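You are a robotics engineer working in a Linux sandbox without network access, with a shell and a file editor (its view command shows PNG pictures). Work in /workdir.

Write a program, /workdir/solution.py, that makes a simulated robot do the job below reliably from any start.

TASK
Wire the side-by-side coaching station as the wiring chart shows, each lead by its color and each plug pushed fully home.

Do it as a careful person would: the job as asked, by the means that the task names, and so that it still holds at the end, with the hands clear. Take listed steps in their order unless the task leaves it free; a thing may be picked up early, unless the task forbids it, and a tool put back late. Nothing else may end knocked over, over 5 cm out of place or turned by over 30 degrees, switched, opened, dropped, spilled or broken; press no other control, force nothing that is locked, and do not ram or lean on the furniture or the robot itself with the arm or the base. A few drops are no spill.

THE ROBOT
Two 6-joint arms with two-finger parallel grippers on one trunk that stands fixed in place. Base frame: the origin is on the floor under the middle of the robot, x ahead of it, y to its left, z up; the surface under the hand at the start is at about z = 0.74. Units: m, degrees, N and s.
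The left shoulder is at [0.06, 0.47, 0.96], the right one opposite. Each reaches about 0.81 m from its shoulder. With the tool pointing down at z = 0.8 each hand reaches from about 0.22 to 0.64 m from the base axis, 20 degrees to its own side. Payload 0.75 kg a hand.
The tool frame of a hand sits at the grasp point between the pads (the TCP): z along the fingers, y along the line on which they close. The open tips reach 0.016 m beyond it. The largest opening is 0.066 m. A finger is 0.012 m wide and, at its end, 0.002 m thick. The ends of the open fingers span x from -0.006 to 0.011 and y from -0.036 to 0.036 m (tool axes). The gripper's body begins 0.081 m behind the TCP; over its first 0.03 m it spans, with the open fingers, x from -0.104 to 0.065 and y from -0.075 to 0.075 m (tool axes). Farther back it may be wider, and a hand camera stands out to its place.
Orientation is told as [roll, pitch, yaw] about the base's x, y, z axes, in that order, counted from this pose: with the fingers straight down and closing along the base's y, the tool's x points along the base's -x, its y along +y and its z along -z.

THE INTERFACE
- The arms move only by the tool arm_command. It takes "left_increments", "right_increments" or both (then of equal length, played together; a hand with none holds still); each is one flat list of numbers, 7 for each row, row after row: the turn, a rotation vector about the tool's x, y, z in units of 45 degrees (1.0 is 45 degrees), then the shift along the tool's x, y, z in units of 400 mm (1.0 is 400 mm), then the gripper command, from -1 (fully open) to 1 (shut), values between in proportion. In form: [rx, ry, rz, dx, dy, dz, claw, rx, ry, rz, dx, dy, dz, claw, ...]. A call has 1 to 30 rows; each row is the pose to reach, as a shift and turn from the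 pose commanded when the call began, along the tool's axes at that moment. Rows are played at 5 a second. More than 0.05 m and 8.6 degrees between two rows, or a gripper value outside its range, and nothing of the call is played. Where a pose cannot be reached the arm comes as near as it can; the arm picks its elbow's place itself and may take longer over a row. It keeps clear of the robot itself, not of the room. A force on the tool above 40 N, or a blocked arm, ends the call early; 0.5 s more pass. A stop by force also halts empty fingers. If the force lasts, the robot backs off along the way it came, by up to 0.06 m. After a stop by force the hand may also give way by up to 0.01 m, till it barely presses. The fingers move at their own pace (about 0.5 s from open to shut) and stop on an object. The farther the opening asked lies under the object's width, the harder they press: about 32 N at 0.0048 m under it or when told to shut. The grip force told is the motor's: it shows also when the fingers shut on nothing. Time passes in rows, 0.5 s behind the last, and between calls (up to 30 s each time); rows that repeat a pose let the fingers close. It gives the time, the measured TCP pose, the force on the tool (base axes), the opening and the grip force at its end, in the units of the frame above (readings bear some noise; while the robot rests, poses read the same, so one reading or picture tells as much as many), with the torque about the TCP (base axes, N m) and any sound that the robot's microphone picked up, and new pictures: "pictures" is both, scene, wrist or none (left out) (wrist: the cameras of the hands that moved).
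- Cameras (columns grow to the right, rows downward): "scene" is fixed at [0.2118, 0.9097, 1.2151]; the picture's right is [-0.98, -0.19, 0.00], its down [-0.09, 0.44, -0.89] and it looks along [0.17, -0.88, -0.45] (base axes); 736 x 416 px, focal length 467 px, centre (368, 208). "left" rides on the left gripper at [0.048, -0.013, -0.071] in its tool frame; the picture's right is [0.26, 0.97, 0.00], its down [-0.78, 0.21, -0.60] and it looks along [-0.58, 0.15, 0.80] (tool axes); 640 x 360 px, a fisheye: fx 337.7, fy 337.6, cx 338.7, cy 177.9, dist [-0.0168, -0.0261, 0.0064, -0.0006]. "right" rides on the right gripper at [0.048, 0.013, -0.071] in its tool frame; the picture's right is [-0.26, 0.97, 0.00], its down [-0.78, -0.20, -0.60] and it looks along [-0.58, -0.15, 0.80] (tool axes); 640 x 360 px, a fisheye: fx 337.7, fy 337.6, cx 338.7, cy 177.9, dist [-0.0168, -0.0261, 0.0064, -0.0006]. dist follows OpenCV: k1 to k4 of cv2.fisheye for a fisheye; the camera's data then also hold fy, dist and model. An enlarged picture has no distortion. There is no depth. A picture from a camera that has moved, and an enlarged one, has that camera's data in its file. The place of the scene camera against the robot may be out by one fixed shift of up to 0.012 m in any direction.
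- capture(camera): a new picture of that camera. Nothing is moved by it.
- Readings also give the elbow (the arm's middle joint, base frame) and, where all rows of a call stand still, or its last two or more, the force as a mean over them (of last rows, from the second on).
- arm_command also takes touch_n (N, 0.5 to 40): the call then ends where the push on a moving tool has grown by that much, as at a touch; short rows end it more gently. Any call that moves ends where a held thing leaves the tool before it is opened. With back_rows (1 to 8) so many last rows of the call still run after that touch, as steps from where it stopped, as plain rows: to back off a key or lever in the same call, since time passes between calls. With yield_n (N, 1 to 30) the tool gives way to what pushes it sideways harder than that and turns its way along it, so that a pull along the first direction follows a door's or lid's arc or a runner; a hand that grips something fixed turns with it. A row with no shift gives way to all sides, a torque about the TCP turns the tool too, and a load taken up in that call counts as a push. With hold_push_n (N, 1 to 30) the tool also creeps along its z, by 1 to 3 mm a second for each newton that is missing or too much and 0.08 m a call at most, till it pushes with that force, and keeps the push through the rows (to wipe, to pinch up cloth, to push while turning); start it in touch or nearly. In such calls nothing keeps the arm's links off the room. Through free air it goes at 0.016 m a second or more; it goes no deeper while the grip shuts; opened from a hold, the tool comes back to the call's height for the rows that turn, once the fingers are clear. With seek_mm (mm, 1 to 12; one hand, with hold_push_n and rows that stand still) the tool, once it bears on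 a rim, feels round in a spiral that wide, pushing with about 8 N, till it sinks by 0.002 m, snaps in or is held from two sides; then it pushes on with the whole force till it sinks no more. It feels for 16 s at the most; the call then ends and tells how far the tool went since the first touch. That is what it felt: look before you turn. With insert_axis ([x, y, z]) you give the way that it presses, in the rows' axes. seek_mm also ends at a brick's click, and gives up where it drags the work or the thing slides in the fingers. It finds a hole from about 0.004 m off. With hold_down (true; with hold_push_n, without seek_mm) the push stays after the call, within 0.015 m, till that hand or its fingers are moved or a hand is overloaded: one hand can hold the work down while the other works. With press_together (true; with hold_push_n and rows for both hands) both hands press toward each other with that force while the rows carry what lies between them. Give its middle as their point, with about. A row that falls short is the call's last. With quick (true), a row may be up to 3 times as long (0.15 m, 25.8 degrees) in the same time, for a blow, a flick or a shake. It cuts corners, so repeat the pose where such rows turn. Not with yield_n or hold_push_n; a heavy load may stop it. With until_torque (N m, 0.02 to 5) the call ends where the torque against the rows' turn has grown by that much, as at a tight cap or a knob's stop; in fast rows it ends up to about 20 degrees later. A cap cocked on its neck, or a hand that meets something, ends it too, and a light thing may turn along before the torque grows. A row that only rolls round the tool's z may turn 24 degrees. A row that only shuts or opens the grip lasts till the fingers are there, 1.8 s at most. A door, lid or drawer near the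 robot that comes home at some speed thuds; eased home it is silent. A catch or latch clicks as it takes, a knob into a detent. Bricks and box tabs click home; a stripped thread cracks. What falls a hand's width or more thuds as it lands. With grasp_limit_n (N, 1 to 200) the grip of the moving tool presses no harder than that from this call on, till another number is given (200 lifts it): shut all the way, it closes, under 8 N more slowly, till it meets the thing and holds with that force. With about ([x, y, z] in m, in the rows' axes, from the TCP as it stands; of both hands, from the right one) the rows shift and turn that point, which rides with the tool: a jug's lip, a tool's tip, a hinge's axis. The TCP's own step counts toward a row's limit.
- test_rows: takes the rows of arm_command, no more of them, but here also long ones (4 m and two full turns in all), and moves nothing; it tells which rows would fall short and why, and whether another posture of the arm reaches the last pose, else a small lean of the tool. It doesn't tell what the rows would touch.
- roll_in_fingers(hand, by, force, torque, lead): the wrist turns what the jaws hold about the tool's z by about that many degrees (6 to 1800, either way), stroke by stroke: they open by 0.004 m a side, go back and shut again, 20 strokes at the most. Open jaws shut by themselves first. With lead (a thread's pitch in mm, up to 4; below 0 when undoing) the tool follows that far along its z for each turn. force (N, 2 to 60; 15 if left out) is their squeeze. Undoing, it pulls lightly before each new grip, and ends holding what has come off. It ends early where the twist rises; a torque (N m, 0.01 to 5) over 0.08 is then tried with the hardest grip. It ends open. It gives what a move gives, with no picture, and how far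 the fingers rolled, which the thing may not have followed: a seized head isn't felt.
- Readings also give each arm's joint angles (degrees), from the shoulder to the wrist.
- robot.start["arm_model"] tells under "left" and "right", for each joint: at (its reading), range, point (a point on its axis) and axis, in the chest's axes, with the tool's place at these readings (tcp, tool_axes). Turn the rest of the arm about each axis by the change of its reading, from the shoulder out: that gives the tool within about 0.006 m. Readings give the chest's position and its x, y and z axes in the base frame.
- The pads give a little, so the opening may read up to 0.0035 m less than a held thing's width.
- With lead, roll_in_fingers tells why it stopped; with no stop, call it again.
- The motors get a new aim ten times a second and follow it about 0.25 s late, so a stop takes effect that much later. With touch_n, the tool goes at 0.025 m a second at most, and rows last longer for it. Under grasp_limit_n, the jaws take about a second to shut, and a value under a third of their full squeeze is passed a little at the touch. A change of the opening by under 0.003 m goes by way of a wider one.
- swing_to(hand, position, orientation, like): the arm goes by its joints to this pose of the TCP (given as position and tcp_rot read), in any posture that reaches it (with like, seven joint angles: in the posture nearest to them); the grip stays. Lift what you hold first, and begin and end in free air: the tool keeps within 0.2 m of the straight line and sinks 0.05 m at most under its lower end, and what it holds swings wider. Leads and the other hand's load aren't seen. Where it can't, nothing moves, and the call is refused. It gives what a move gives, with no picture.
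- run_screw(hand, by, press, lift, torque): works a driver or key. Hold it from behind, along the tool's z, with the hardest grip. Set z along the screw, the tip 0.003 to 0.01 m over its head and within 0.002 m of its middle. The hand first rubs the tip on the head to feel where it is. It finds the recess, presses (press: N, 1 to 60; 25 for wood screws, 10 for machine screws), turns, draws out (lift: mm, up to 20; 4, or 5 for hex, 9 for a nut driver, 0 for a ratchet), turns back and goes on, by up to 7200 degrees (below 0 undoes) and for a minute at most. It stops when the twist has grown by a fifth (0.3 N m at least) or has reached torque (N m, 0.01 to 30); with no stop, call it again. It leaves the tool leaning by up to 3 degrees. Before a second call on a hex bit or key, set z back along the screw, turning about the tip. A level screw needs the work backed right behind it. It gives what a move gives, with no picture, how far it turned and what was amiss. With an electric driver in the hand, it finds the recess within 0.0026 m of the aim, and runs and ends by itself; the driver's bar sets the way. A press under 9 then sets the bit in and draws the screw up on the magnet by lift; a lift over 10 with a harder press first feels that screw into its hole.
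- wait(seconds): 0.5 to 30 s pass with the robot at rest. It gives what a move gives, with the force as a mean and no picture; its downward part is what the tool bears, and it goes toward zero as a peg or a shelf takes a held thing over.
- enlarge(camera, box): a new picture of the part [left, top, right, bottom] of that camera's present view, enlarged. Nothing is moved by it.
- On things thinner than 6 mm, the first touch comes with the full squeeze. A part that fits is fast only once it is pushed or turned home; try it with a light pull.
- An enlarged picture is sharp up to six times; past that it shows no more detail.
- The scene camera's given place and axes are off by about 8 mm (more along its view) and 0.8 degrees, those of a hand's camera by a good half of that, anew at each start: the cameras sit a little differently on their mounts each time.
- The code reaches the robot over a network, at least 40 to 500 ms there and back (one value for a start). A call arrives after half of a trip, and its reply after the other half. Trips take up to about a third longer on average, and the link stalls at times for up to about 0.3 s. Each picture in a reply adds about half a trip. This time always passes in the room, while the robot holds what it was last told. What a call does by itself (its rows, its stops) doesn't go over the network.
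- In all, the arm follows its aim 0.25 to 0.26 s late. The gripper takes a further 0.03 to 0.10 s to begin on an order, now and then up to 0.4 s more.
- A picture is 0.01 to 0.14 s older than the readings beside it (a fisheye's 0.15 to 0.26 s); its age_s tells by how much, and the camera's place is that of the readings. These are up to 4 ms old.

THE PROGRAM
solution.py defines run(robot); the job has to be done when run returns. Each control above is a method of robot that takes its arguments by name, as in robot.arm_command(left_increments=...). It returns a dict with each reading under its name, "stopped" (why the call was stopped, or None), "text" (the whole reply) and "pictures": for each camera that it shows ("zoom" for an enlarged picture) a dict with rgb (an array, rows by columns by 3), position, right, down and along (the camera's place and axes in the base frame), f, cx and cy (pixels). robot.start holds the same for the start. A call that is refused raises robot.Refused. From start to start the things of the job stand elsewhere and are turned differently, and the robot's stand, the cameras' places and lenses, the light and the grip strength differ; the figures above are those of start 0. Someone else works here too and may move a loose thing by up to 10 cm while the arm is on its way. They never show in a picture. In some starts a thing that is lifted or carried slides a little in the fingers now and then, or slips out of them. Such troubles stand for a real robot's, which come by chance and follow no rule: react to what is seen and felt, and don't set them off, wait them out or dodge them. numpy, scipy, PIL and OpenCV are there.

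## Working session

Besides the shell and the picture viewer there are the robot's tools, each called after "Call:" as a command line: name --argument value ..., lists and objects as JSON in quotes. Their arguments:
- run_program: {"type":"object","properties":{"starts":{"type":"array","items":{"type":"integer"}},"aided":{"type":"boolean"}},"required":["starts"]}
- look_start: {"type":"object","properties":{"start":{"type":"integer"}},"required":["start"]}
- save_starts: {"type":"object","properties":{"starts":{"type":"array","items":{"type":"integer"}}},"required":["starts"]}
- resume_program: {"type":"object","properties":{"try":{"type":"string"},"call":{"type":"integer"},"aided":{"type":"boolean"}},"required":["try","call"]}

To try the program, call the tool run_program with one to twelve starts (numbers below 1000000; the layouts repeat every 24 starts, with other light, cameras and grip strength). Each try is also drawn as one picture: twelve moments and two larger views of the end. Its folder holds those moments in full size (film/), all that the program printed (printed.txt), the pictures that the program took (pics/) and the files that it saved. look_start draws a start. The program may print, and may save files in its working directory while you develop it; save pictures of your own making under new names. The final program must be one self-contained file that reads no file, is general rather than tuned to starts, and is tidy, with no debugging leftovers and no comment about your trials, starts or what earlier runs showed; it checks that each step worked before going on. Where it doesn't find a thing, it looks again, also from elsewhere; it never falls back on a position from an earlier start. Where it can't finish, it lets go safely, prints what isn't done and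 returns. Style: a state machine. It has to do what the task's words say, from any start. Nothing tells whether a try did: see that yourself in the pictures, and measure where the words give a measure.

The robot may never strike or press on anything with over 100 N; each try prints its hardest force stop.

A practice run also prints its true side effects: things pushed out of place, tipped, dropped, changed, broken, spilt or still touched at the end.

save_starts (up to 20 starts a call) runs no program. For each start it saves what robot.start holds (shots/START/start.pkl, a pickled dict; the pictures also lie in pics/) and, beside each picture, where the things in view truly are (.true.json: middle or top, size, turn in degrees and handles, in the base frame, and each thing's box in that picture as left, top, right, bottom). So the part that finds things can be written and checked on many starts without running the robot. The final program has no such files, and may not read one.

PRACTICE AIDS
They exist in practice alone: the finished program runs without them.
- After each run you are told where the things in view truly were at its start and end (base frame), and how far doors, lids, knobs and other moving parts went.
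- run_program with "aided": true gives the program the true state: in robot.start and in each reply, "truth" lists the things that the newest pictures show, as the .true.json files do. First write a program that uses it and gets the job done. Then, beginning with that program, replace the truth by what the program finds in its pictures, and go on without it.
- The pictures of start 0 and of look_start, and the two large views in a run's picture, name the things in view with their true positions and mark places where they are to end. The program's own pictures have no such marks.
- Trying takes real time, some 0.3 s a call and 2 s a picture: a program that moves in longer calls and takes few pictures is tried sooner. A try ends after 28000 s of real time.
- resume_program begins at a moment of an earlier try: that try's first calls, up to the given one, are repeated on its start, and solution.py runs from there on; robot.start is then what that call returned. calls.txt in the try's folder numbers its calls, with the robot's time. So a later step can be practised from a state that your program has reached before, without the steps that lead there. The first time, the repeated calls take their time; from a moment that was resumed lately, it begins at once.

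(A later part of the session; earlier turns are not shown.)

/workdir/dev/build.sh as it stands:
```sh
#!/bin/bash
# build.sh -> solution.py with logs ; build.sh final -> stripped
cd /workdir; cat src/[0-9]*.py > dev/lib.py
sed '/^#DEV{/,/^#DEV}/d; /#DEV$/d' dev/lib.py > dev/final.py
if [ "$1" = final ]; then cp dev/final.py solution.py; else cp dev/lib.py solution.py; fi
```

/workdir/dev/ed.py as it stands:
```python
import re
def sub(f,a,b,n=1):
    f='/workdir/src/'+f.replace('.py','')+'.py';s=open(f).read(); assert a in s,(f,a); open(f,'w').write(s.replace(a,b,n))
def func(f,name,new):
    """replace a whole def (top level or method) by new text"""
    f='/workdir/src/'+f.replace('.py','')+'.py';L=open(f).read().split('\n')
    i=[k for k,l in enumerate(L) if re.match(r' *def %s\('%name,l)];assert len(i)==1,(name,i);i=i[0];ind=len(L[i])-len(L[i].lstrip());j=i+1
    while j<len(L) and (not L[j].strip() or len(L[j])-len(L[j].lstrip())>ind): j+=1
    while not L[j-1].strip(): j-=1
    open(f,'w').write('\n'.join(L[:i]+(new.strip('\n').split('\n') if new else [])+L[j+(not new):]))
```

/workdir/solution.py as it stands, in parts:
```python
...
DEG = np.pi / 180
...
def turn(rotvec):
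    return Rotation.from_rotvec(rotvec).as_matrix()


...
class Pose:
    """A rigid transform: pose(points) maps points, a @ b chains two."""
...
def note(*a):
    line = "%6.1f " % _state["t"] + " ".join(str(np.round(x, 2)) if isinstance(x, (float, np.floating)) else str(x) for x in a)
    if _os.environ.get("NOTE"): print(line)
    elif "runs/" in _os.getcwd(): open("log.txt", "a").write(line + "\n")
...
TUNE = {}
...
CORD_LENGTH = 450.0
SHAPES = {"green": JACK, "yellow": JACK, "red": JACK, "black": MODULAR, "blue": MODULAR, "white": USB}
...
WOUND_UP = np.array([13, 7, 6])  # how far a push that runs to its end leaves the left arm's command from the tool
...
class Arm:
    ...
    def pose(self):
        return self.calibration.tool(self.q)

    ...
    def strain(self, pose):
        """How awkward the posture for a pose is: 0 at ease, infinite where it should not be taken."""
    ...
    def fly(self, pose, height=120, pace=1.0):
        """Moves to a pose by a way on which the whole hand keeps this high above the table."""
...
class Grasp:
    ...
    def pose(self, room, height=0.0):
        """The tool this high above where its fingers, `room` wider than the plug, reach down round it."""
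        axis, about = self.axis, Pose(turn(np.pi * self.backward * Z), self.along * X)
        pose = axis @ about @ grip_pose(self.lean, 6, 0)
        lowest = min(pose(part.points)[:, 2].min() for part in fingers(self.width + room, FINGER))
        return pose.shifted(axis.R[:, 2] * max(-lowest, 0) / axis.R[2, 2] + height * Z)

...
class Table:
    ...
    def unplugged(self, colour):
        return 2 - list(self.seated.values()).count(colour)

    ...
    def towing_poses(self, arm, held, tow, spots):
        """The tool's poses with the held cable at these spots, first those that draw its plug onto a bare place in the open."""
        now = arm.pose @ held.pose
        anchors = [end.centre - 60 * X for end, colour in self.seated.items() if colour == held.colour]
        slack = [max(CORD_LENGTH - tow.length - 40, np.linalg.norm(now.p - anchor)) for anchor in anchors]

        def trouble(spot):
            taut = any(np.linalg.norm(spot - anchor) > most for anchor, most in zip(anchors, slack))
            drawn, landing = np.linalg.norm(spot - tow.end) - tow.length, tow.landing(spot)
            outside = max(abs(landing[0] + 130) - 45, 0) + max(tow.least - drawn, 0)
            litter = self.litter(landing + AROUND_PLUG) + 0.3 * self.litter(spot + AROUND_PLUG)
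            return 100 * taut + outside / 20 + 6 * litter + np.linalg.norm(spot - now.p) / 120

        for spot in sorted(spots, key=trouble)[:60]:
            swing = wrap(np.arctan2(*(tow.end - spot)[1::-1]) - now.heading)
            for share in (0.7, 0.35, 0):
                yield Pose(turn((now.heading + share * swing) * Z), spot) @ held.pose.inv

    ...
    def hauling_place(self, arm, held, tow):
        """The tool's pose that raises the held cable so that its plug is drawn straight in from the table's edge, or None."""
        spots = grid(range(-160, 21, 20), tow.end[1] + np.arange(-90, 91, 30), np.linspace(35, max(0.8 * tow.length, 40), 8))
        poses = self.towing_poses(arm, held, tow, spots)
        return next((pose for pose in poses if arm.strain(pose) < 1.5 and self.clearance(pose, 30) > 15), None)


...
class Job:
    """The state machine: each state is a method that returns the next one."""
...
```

View /workdir/runs/017_start53/film.png

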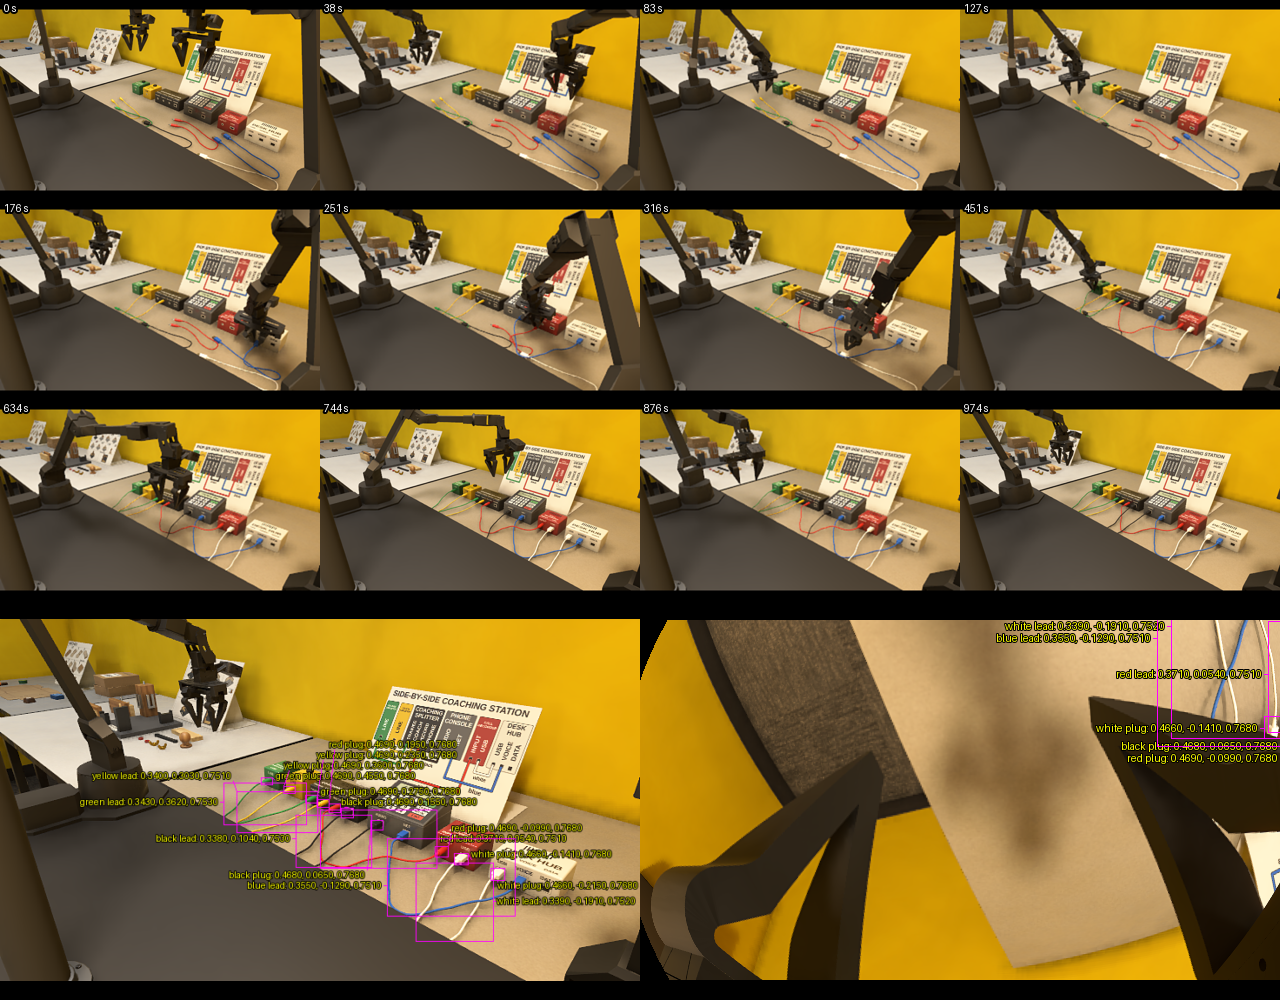

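```bash
cd /workdir/dev
cat > e8.py <<'E'
from ed import *
sub('70_plan','''tow.end[1] + np.arange(-90, 91, 30), np.linspace(35, max(0.8 * tow.length, 40), 8))''','''arm.pose.p[1] + np.arange(-60, 61, 30), np.linspace(35, max(0.8 * tow.length, 40), 6))''')
sub('70_plan','''        for spot in sorted(spots, key=trouble)[:60]:
            swing''','''        for spot in sorted(spots, key=trouble)[:100]:
            swing''')
sub('70_plan','''            taut = any(np.linalg.norm(spot - anchor) > most for anchor, most in zip(anchors, slack))
''','')
sub('70_plan','''            return 100 * taut + outside / 20''','''            return outside / 20''')
sub('70_plan','''        anchors = [end.centre - 60 * X for end, colour in self.seated.items() if colour == held.colour]
        slack = [max(CORD_LENGTH - tow.length - 40, np.linalg.norm(now.p - anchor)) for anchor in anchors]
''','''        for anchor in (end.centre - 60 * X for end, colour in self.seated.items() if colour == held.colour):
            slack = max(CORD_LENGTH - tow.length - 40, np.linalg.norm(now.p - anchor))
            spots = spots[np.linalg.norm(spots - anchor, axis=1) <= slack]
''')
E
python e8.py; ./build.sh; cat >> ../solution.py <<'E'
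DEV_LIMIT=620
_carry=Job.carry;_choose=Job.choose
def carry(self):
    if self.table.unplugged(self.colour)==1 and not TUNE.get("dropped"):
        TUNE["dropped"]=self.colour;arm=self.arm
        y=[s.y for s in self.table.seated][0]
        poses=[Pose(turn(h*DEG*Z),(x,y+dy,22))@self.held.pose.inv for x in(-365,-345,-325) for dy in(0,arm.side*80,arm.side*160) for h in(150,-150,110,-110,70,-70)]
        arm.fly(next(p for p in poses if arm.strain(p)<2),height=50,pace=0.6);self.last_seen[self.colour]=[np.array([-270.,y,6])];note("DROP")
        return self.let_go
    return _carry(self)
def choose(self):
    c=TUNE.get("dropped")
    if c:
        for o in SHAPES:
            if o!=c: self.setbacks[o]=99
    return _choose(self)
Job.carry=carry;Job.choose=choose
E
python t11.py | tail -5
```

```text
    grasp right [ -94.9 -222.5    6.5] 108.6 lean 16.0 roll 0.0 False -1.5
   blue approach hub VOICE 1.1
    order white:201
    grasp right [-221.  -165.9    5. ] 89.2 lean 22.0 roll 0.0 False -1.8
   white approach recorder USB 1.1
```

Call:
run_program --starts '[25,28,30,34,41,43]' --aided true

```text
start 25: the program ran to its end; ended at 292 s after 136 calls; force stops 0; side effects: none; picture: runs/018_start25/film.png
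truly, at the start (base frame, m): green lead middle [0.385, 0.365, 0.743]; green plug middle [0.425, 0.493, 0.746], turned -27.0 degrees; green plug middle [0.467, 0.471, 0.746], turned -27.0 degrees; black lead middle [0.297, -0.13, 0.741]; black plug middle [0.34, -0.003, 0.746], turned -29.0 degrees; black plug middle [0.382, -0.026, 0.746], turned -29.0 degrees; white lead middle [0.325, -0.328, 0.742]; white plug middle [0.355, -0.199, 0.745], turned -24.0 degrees; white plug middle [0.399, -0.218, 0.745], turned -24.0 degrees; yellow lead middle [0.502, 0.234, 0.743]; yellow plug middle [0.478, 0.367, 0.746], turned 0.0 degrees; yellow plug middle [0.526, 0.368, 0.746], turned 0.0 degrees; red lead middle [0.416, -0.039, 0.743]; red plug middle [0.446, 0.093, 0.746], turned -23.0 degrees; red plug middle [0.49, 0.074, 0.746], turned -23.0 degrees; blue lead middle [0.513, -0.352, 0.743]
truly, at the end (base frame, m): green lead middle [0.385, 0.365, 0.743]; green plug middle [0.425, 0.493, 0.746], turned -27.0 degrees; green plug middle [0.467, 0.471, 0.746], turned -27.0 degrees; black lead middle [0.297, -0.13, 0.741]; black plug middle [0.34, -0.003, 0.746], turned -29.0 degrees; black plug middle [0.382, -0.026, 0.746], turned -29.0 degrees; white lead middle [0.325, -0.328, 0.742]; white plug middle [0.355, -0.199, 0.745], turned -24.0 degrees; white plug middle [0.399, -0.218, 0.745], turned -24.0 degrees; yellow lead middle [0.548, 0.237, 0.776]; yellow plug middle [0.569, 0.26, 0.768], turned 91.0 degrees; yellow plug middle [0.569, 0.135, 0.768], turned -90.0 degrees; red lead middle [0.409, -0.074, 0.743]; red plug middle [0.453, 0.046, 0.746], turned -40.0 degrees; red plug middle [0.504, 0.031, 0.746], turned -39.0 degrees; blue lead middle [0.513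, -0.352, 0.743]
Not done, or not seen done: green lead into trainee amplifier LINE, green lead into splitter TRAINEE, red lead into splitter RECORD, black lead into splitter PHONE, black lead into console AUDIO, blue lead into console NET, red lead into recorder INPUT, white lead into recorder USB, white lead into hub USB, blue lead into hub VOICE

start 28: the program ran to its end; ended at 418 s after 199 calls; force stops 0; side effects: none; picture: runs/018_start28/film.png
truly, at the start (base frame, m): green lead middle [0.523, 0.217, 0.743]; green plug middle [0.479, 0.345, 0.746], turned 9.0 degrees; green plug middle [0.526, 0.352, 0.746], turned 9.0 degrees; black lead middle [0.423, -0.032, 0.744]; black plug middle [0.376, 0.102, 0.746], turned 14.0 degrees; black plug middle [0.426, 0.094, 0.746], turned 15.0 degrees; white lead middle [0.34, -0.275, 0.742]; white plug middle [0.341, -0.142, 0.745], turned -6.0 degrees; white plug middle [0.367, -0.15, 0.745], turned -3.0 degrees; yellow lead middle [0.549, 0.408, 0.766]; yellow plug middle [0.475, 0.509, 0.746], turned 34.0 degrees; yellow plug middle [0.515, 0.536, 0.746], turned 34.0 degrees; red lead middle [0.491, -0.069, 0.743]; red plug middle [0.502, 0.055, 0.746], turned -20.0 degrees; red plug middle [0.546, 0.064, 0.746], turned -14.0 degrees; blue lead middle [0.455, -0.222, 0.743]
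truly, at the end (base frame, m): green lead middle [0.538, 0.423, 0.774]; green plug middle [0.569, 0.455, 0.768], turned 90.0 degrees; green plug middle [0.569, 0.275, 0.768], turned -90.0 degrees; black lead middle [0.423, -0.032, 0.744]; black plug middle [0.376, 0.102, 0.746], turned 14.0 degrees; black plug middle [0.426, 0.094, 0.746], turned 14.0 degrees; white lead middle [0.34, -0.275, 0.742]; white plug middle [0.341, -0.142, 0.745], turned -6.0 degrees; white plug middle [0.367, -0.15, 0.745], turned -3.0 degrees; yellow lead middle [0.538, 0.408, 0.755]; yellow plug middle [0.472, 0.522, 0.746], turned 31.0 degrees; yellow plug middle [0.515, 0.536, 0.746], turned 33.0 degrees; red lead middle [0.491, -0.069, 0.743]; red plug middle [0.502, 0.055, 0.746], turned -20.0 degrees; red plug middle [0.546, 0.064, 0.746], turned -14.0 degrees; blue lead middle [0.455, -0.222, 0.743]
Not done, or not seen done: yellow lead into coach amplifier LINE, yellow lead into splitter COACH, red lead into splitter RECORD, black lead into splitter PHONE, black lead into console AUDIO, blue lead into console NET, red lead into recorder INPUT, white lead into recorder USB, white lead into hub USB, blue lead into hub VOICE

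start 30: the program ran to its end; ended at 354 s after 175 calls; force stops 0; side effects: none; picture: runs/018_start30/film.png
truly, at the start (base frame, m): green lead middle [0.442, 0.394, 0.743]; green plug middle [0.43, 0.501, 0.746], turned 32.0 degrees; green plug middle [0.471, 0.526, 0.746], turned 32.0 degrees; black lead middle [0.374, -0.109, 0.743]; black plug middle [0.37, -0.011, 0.746], turned 24.0 degrees; black plug middle [0.414, 0.009, 0.746], turned 24.0 degrees; white lead middle [0.352, -0.339, 0.742]; white plug middle [0.342, -0.207, 0.745], turned -6.0 degrees; white plug middle [0.389, -0.212, 0.745], turned -6.0 degrees; yellow lead middle [0.53, 0.249, 0.743]; yellow plug middle [0.458, 0.36, 0.746], turned 28.0 degrees; yellow plug middle [0.5, 0.383, 0.746], turned 28.0 degrees; red lead middle [0.524, -0.051, 0.743]; red plug middle [0.502, 0.082, 0.746], turned -1.0 degrees; red plug middle [0.55, 0.081, 0.746], turned -1.0 degrees; blue lead middle [0.511, -0.276, 0.743]
truly, at the end (base frame, m): green lead middle [0.441, 0.395, 0.743]; green plug middle [0.43, 0.501, 0.746], turned 32.0 degrees; green plug middle [0.471, 0.526, 0.746], turned 31.0 degrees; black lead middle [0.374, -0.109, 0.743]; black plug middle [0.37, -0.011, 0.746], turned 24.0 degrees; black plug middle [0.414, 0.009, 0.746], turned 24.0 degrees; white lead middle [0.352, -0.339, 0.742]; white plug middle [0.342, -0.207, 0.745], turned -6.0 degrees; white plug middle [0.389, -0.212, 0.745], turned -6.0 degrees; yellow lead middle [0.542, 0.314, 0.766]; yellow plug middle [0.569, 0.31, 0.768], turned 90.0 degrees; yellow plug middle [0.569, 0.185, 0.768], turned -91.0 degrees; red lead middle [0.524, -0.051, 0.743]; red plug middle [0.502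, 0.082, 0.746], turned -1.0 degrees; red plug middle [0.55, 0.081, 0.746], turned -1.0 degrees; blue lead middle [0.511, -0.276, 0.743]
Not done, or not seen done: green lead into trainee amplifier LINE, green lead into splitter TRAINEE, red lead into splitter RECORD, black lead into splitter PHONE, black lead into console AUDIO, blue lead into console NET, red lead into recorder INPUT, white lead into recorder USB, white lead into hub USB, blue lead into hub VOICE

start 34: the program ran to its end; ended at 643 s after 252 calls; force stops 0; side effects: none; picture: runs/018_start34/film.png
truly, at the start (base frame, m): green lead middle [0.393, 0.238, 0.746]; green plug middle [0.321, 0.344, 0.746], turned -143.0 degrees; green plug middle [0.371, 0.371, 0.746], turned -170.0 degrees; black lead middle [0.363, -0.04, 0.745]; black plug middle [0.332, 0.09, 0.746], turned 4.0 degrees; black plug middle [0.38, 0.093, 0.746], turned 4.0 degrees; white lead middle [0.393, -0.276, 0.743]; white plug middle [0.336, -0.157, 0.745], turned 15.0 degrees; white plug middle [0.382, -0.144, 0.745], turned 15.0 degrees; yellow lead middle [0.444, 0.267, 0.743]; yellow plug middle [0.445, 0.402, 0.746], turned -12.0 degrees; yellow plug middle [0.49, 0.394, 0.746], turned -6.0 degrees; red lead middle [0.41, -0.09, 0.743]; red plug middle [0.459, 0.036, 0.746], turned -32.0 degrees; red plug middle [0.5, 0.011, 0.746], turned -32.0 degrees; blue lead middle [0.515, -0.34, 0.743]
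truly, at the end (base frame, m): green lead middle [0.483, 0.247, 0.766]; green plug middle [0.357, 0.277, 0.746], turned -104.0 degrees; green plug middle [0.364, 0.292, 0.746], turned -119.0 degrees; black lead middle [0.363, -0.04, 0.745]; black plug middle [0.332, 0.09, 0.746], turned 4.0 degrees; black plug middle [0.38, 0.093, 0.746], turned 4.0 degrees; white lead middle [0.393, -0.276, 0.743]; white plug middle [0.336, -0.157, 0.745], turned 15.0 degrees; white plug middle [0.382, -0.144, 0.745], turned 15.0 degrees; yellow lead middle [0.547, 0.263, 0.77]; yellow plug middle [0.566, 0.31, 0.768], turned -92.0 degrees; yellow plug middle [0.569, 0.185, 0.768], turned -90.0 degrees; red lead middle [0.41, -0.09, 0.743]; red plug middle [0.459, 0.036, 0.746], turned -32.0 degrees; red plug middle [0.5, 0.011, 0.746], turned -32.0 degrees; blue lead middle [0.515, -0.34, 0.743]
Not done, or not seen done: green lead into trainee amplifier LINE, yellow lead into coach amplifier LINE, green lead into splitter TRAINEE, yellow lead into splitter COACH, red lead into splitter RECORD, black lead into splitter PHONE, black lead into console AUDIO, blue lead into console NET, red lead into recorder INPUT, white lead into recorder USB, white lead into hub USB, blue lead into hub VOICE

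start 41: the program ran to its end; ended at 444 s after 211 calls; force stops 1, the hardest at 40 N; side effects: none; picture: runs/018_start41/film.png
truly, at the start (base frame, m): green lead middle [0.438, 0.203, 0.743]; green plug middle [0.346, 0.302, 0.746], turned 33.0 degrees; green plug middle [0.386, 0.328, 0.746], turned 33.0 degrees; black lead middle [0.36, -0.059, 0.758]; black plug middle [0.371, 0.008, 0.746], turned 7.0 degrees; black plug middle [0.419, 0.013, 0.746], turned 7.0 degrees; white lead middle [0.324, -0.256, 0.742]; white plug middle [0.336, -0.124, 0.745], turned -16.0 degrees; white plug middle [0.382, -0.137, 0.745], turned -16.0 degrees; yellow lead middle [0.511, 0.383, 0.743]; yellow plug middle [0.602, 0.484, 0.746], turned -24.0 degrees; red lead middle [0.449, -0.061, 0.743]; red plug middle [0.484, 0.071, 0.746], turned -30.0 degrees; red plug middle [0.526, 0.047, 0.746], turned -30.0 degrees; blue lead middle [0.459, -0.348, 0.743]; blue plug middle [0.484, -0.216, 0.746], turned -21.0 degrees
truly, at the end (base frame, m): green lead middle [0.443, 0.206, 0.743]; green plug middle [0.347, 0.303, 0.746], turned 35.0 degrees; green plug middle [0.367, 0.31, 0.746], turned 48.0 degrees; black lead middle [0.36, -0.059, 0.758]; black plug middle [0.371, 0.008, 0.746], turned 7.0 degrees; black plug middle [0.419, 0.013, 0.746], turned 7.0 degrees; white lead middle [0.324, -0.256, 0.742]; white plug middle [0.336, -0.124, 0.745], turned -16.0 degrees; white plug middle [0.382, -0.137, 0.745], turned -16.0 degrees; yellow lead middle [0.556, 0.238, 0.78]; yellow plug middle [0.568, 0.185, 0.767], turned -91.0 degrees; yellow plug middle [0.569, 0.31, 0.768], turned 90.0 degrees; red lead middle [0.447, -0.062, 0.743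]; red plug middle [0.484, 0.071, 0.746], turned -30.0 degrees; red plug middle [0.513, 0.048, 0.746], turned -29.0 degrees; blue lead middle [0.459, -0.348, 0.743]
Not done, or not seen done: green lead into trainee amplifier LINE, green lead into splitter TRAINEE, red lead into splitter RECORD, black lead into splitter PHONE, black lead into console AUDIO, blue lead into console NET, red lead into recorder INPUT, white lead into recorder USB, white lead into hub USB, blue lead into hub VOICE

start 43: the program ran to its end; ended at 317 s after 156 calls; force stops 0; side effects: none; picture: runs/018_start43/film.png
truly, at the start (base frame, m): green lead middle [0.405, 0.288, 0.743]; green plug middle [0.352, 0.401, 0.746], turned 31.0 degrees; green plug middle [0.392, 0.426, 0.746], turned 31.0 degrees; black lead middle [0.324, -0.02, 0.743]; black plug middle [0.328, 0.114, 0.746], turned -12.0 degrees; black plug middle [0.375, 0.104, 0.746], turned -12.0 degrees; white lead middle [0.492, -0.375, 0.742]; white plug middle [0.472, -0.244, 0.745], turned -2.0 degrees; white plug middle [0.52, -0.245, 0.745], turned -2.0 degrees; yellow lead middle [0.449, 0.175, 0.743]; yellow plug middle [0.47, 0.312, 0.746], turned -32.0 degrees; yellow plug middle [0.511, 0.287, 0.746], turned -32.0 degrees; red lead middle [0.475, -0.084, 0.743]; red plug middle [0.482, 0.051, 0.746], turned -13.0 degrees; red plug middle [0.529, 0.04, 0.746], turned -13.0 degrees; blue lead middle [0.408, -0.272, 0.743]
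truly, at the end (base frame, m): green lead middle [0.405, 0.288, 0.743]; green plug middle [0.352, 0.401, 0.746], turned 31.0 degrees; green plug middle [0.392, 0.426, 0.746], turned 31.0 degrees; black lead middle [0.324, -0.02, 0.743]; black plug middle [0.328, 0.114, 0.746], turned -12.0 degrees; black plug middle [0.375, 0.104, 0.746], turned -12.0 degrees; white lead middle [0.525, -0.166, 0.759]; white plug middle [0.566, -0.191, 0.768], turned 90.0 degrees; white plug middle [0.566, -0.265, 0.768], turned -90.0 degrees; yellow lead middle [0.449, 0.175, 0.743]; yellow plug middle [0.47, 0.312, 0.746], turned -32.0 degrees; yellow plug middle [0.511, 0.287, 0.746], turned -32.0 degrees; red lead middle [0.473, -0.085, 0.743]; red plug middle [0.482, 0.051, 0.746], turned -13.0 degrees; red plug middle [0.528, 0.038, 0.746], turned -15.0 degrees; blue lead middle [0.426, -0.274, 0.743]
Not done, or not seen done: green lead into trainee amplifier LINE, yellow lead into coach amplifier LINE, green lead into splitter TRAINEE, yellow lead into splitter COACH, red lead into splitter RECORD, black lead into splitter PHONE, black lead into console AUDIO, blue lead into console NET, red lead into recorder INPUT, blue lead into hub VOICE
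```

```bash
cd /workdir; ls; ls dev; ls src; ls -d runs/* 2>/dev/null | tail -20; cat dev/build.sh; cat dev/lg.sh
```

```text
dev
pics
runs
shots
solution.py
src
start0
v
W.pkl
an1.py
an2.py
an3.py
b.py
base0.py
build.sh
c.py
cal.pkl
cal2.pkl
cand.py
cand0.pkl
cand1.pkl
d14.pkl
det.pkl
det.py
ds.py
e1.py
e2.py
e3.py
e4.py
e5.py
e6.py
e7.py
e8.py
ed.py
exp1.py
exp2.py
exp3.py
exp4.py
feat.pkl
feat.py
final.py
fing.py
fing2.py
fm.py
fx.txt
h1.py
h10.py
h11.py
h2.py
h3.py
h4.py
h5.py
h6.py
h7.py
h8.py
h9.py
hv.py
ih.pkl
ih.py
ih2.py
ins.py
kin0.py
lg.sh
lib.py
lib_v2.py
lint.py
m1.py
m2.py
mk.py
mkres.py
mont.py
nm.py
ortho.py
ortho2.py
ortho3.py
p1.py
p2.py
p3.py
p4.py
pdim.py
pit.py
plugs.pkl
prof.py
pu.pkl
pu.py
pu2.py
pu3.py
pu4.py
scene.py
sfm.py
sfm0.pkl
sfm17.pkl
sfmb0.pkl
sfmb17.pkl
sfmc0.pkl
show.py
src_v2
src_v3
src_v4
src_v5
stat.py
stations.pkl
stop.py
survey.py
t1.py
t10.py
t11.py
t2.py
t3.py
t4.py
t5.py
t6.py
t7.py
t8.py
t9.py
tipstat.py
tipstat2.py
util.py
vw.sh
z.py
00_head.py
05_dev.py
10_models.py
20_view.py
30_station.py
35_chart.py
40_plugs.py
50_kin.py
60_arm.py
70_plan.py
80_job.py
runs/015_start47
runs/016_start49
runs/016_start50
runs/016_start52
runs/016_start53
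runs/016_start56
runs/016_start59
runs/016_start61
runs/016_start64
runs/016_start65
runs/016_start66
runs/016_start67
runs/016_start68
runs/017_start53
runs/018_start25
runs/018_start28
runs/018_start30
runs/018_start34
runs/018_start41
runs/018_start43
#!/bin/bash
# build.sh -> solution.py with logs ; build.sh final -> stripped
cd /workdir; cat src/[0-9]*.py > dev/lib.py
sed '/^#DEV{/,/^#DEV}/d; /#DEV$/d' dev/lib.py > dev/final.py
if [ "$1" = final ]; then cp dev/final.py solution.py; else cp dev/lib.py solution.py; fi
#!/bin/bash
# lg.sh RUN t0 t1 [grep -v pattern]
awk -v a=$2 -v b=$3 '$1>=a && $1<=b' /workdir/runs/$1/log.txt | grep -v -E "${4:-zzzz}" | sed -E "s/ +/ /g; s/'insert_axis': \[[^]]*\],?//; s/ drift .*//; s/the commanded pose is now the measured one//; s/the (left|right) tool went since the first touch/went/" | awk '{ if ($2=="go") {$1="";$2=""; printf "%s", $0} else printf "\n%s", $0}' | cut -c1-240
```

```bash
cd /workdir; cp -r src dev/src_v6; dev/build.sh; for s in 25 28 30 34 41 43; do echo == $s; grep -E "DROP|haul|pop|!!|STATE|->" runs/018_start$s/log.txt | cut -c1-160 | head -50; done | head -220
```

```text
== 25
 158.8 DROP
 207.8 !! no loose plug is in sight
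 227.4 == haul yellow None 0.5
 231.2 hauled [-45.59 156.53 185.41] Tow(end=array([-167.74,  120.43,    2.  ]), length=210.0, least=-10)
== 28
 150.7 DROP
 191.1 !! no loose plug is in sight
 201.9 !! it is not where it was seen
 239.0 !! no loose plug is in sight
 250.8 !! it is not where it was seen
 287.4 !! no loose plug is in sight
 298.7 !! it does not lie as it seemed to
 334.7 !! no loose plug is in sight
 354.2 == haul green None 2.75
 358.4 hauled [ 33.78 224.92 169.57] Tow(end=array([-202.61,  151.08,    2.  ]), length=290.0, least=-10)
== 30
 150.2 DROP
 203.7 !! no loose plug is in sight
 220.2 !! it is not where it was seen
 270.1 !! no loose plug is in sight
 291.5 == haul yellow None 1.25
 295.7 hauled [-21.2  183.82 197.97] Tow(end=array([-232.32,  178.65,    2.  ]), length=275.0, least=-10)
== 34
 139.6 DROP
 183.0 !! no loose plug is in sight
 202.8 == haul yellow None 0.5
 206.9 hauled [ 33.39 167.16 168.5 ] Tow(end=array([-199.43,   96.72,    2.  ]), length=285.0, least=-10)
 301.4 !! the plug is not fully home
 335.9 !! the plug is not fully home
 370.1 !! the plug is not fully home
 404.4 !! the plug is not fully home
 438.6 !! the plug is not fully home
 472.8 !! the plug is not fully home
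 507.1 !! the plug is not fully home
 541.4 !! the plug is not fully home
 575.6 !! the plug is not fully home
 609.9 !! the plug is not fully home
== 41
 174.8 DROP
 231.8 !! no loose plug is in sight
 250.3 == haul yellow None 0.9
 255.1 hauled [ 34.37 227.75 209.78] Tow(end=array([-110.21,  212.11,    2.  ]), length=240.0, least=-10)
 286.6 !! a move was interrupted (stopped in row 12 (left hand): the force on the tool passed its limit at 40 N (the readings are from after the stop); the comm
 303.8 !! a plug cannot be gripped where it lies
 319.1 !! it is not where it was seen
 319.1 !! a plug cannot be gripped where it lies
 405.3 !! the plug is not fully home
== 43
 128.1 DROP
 189.8 !! it is not where it was seen
 239.3 !! no loose plug is in sight
 257.6 == haul white None 0.75
 261.9 hauled [  18.8  -405.77  175.28] Tow(end=array([-160.68, -363.8 ,    2.  ]), length=240.0, least=-10)
```

```bash
cd /workdir; ls runs/018_start34; cat runs/018_start34/printed.txt | tail -20; wc src/*
```

```text
calls.txt
film
film.png
log.txt
pics
printed.txt
solution.py
trace.pkl
view001.pkl
view002.pkl
view003.pkl
view004.pkl
view005.pkl
view006.pkl
view007.pkl
view008.pkl
view009.pkl
view010.pkl
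view011.pkl
view012.pkl
view013.pkl
view014.pkl
view015.pkl
view016.pkl
view017.pkl
view018.pkl
view019.pkl
view020.pkl
view021.pkl
view022.pkl
view023.pkl
view024.pkl
view025.pkl
view026.pkl
view027.pkl
view028.pkl
view029.pkl
view030.pkl
view031.pkl
view032.pkl
view033.pkl
view034.pkl
view035.pkl
view036.pkl
view037.pkl
view038.pkl
view039.pkl
view040.pkl
view041.pkl
view042.pkl
view043.pkl
view044.pkl
view045.pkl
view046.pkl
view047.pkl
view048.pkl
view049.pkl
view050.pkl
view051.pkl
view052.pkl
view053.pkl
view054.pkl
view055.pkl
view056.pkl
Not done, or not seen done: green lead into trainee amplifier LINE, yellow lead into coach amplifier LINE, green lead into splitter TRAINEE, yellow lead into splitter COACH, red lead into splitter RECORD, black lead into splitter PHONE, black lead into console AUDIO, blue lead into console NET, red lead into recorder INPUT, white lead into recorder USB, white lead into hub USB, blue lead into hub VOICE
    91    336   2679 src/00_head.py
    47    340   3028 src/05_dev.py
   121    700   5025 src/10_models.py
   280   1770  14454 src/20_view.py
    88    629   4656 src/30_station.py
    43    335   2508 src/35_chart.py
   250   1658  13003 src/40_plugs.py
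   121    692   5946 src/50_kin.py
   241   1518  13108 src/60_arm.py
   330   2351  17979 src/70_plan.py
   482   2970  26521 src/80_job.py
  2094  13299 108907 total
```

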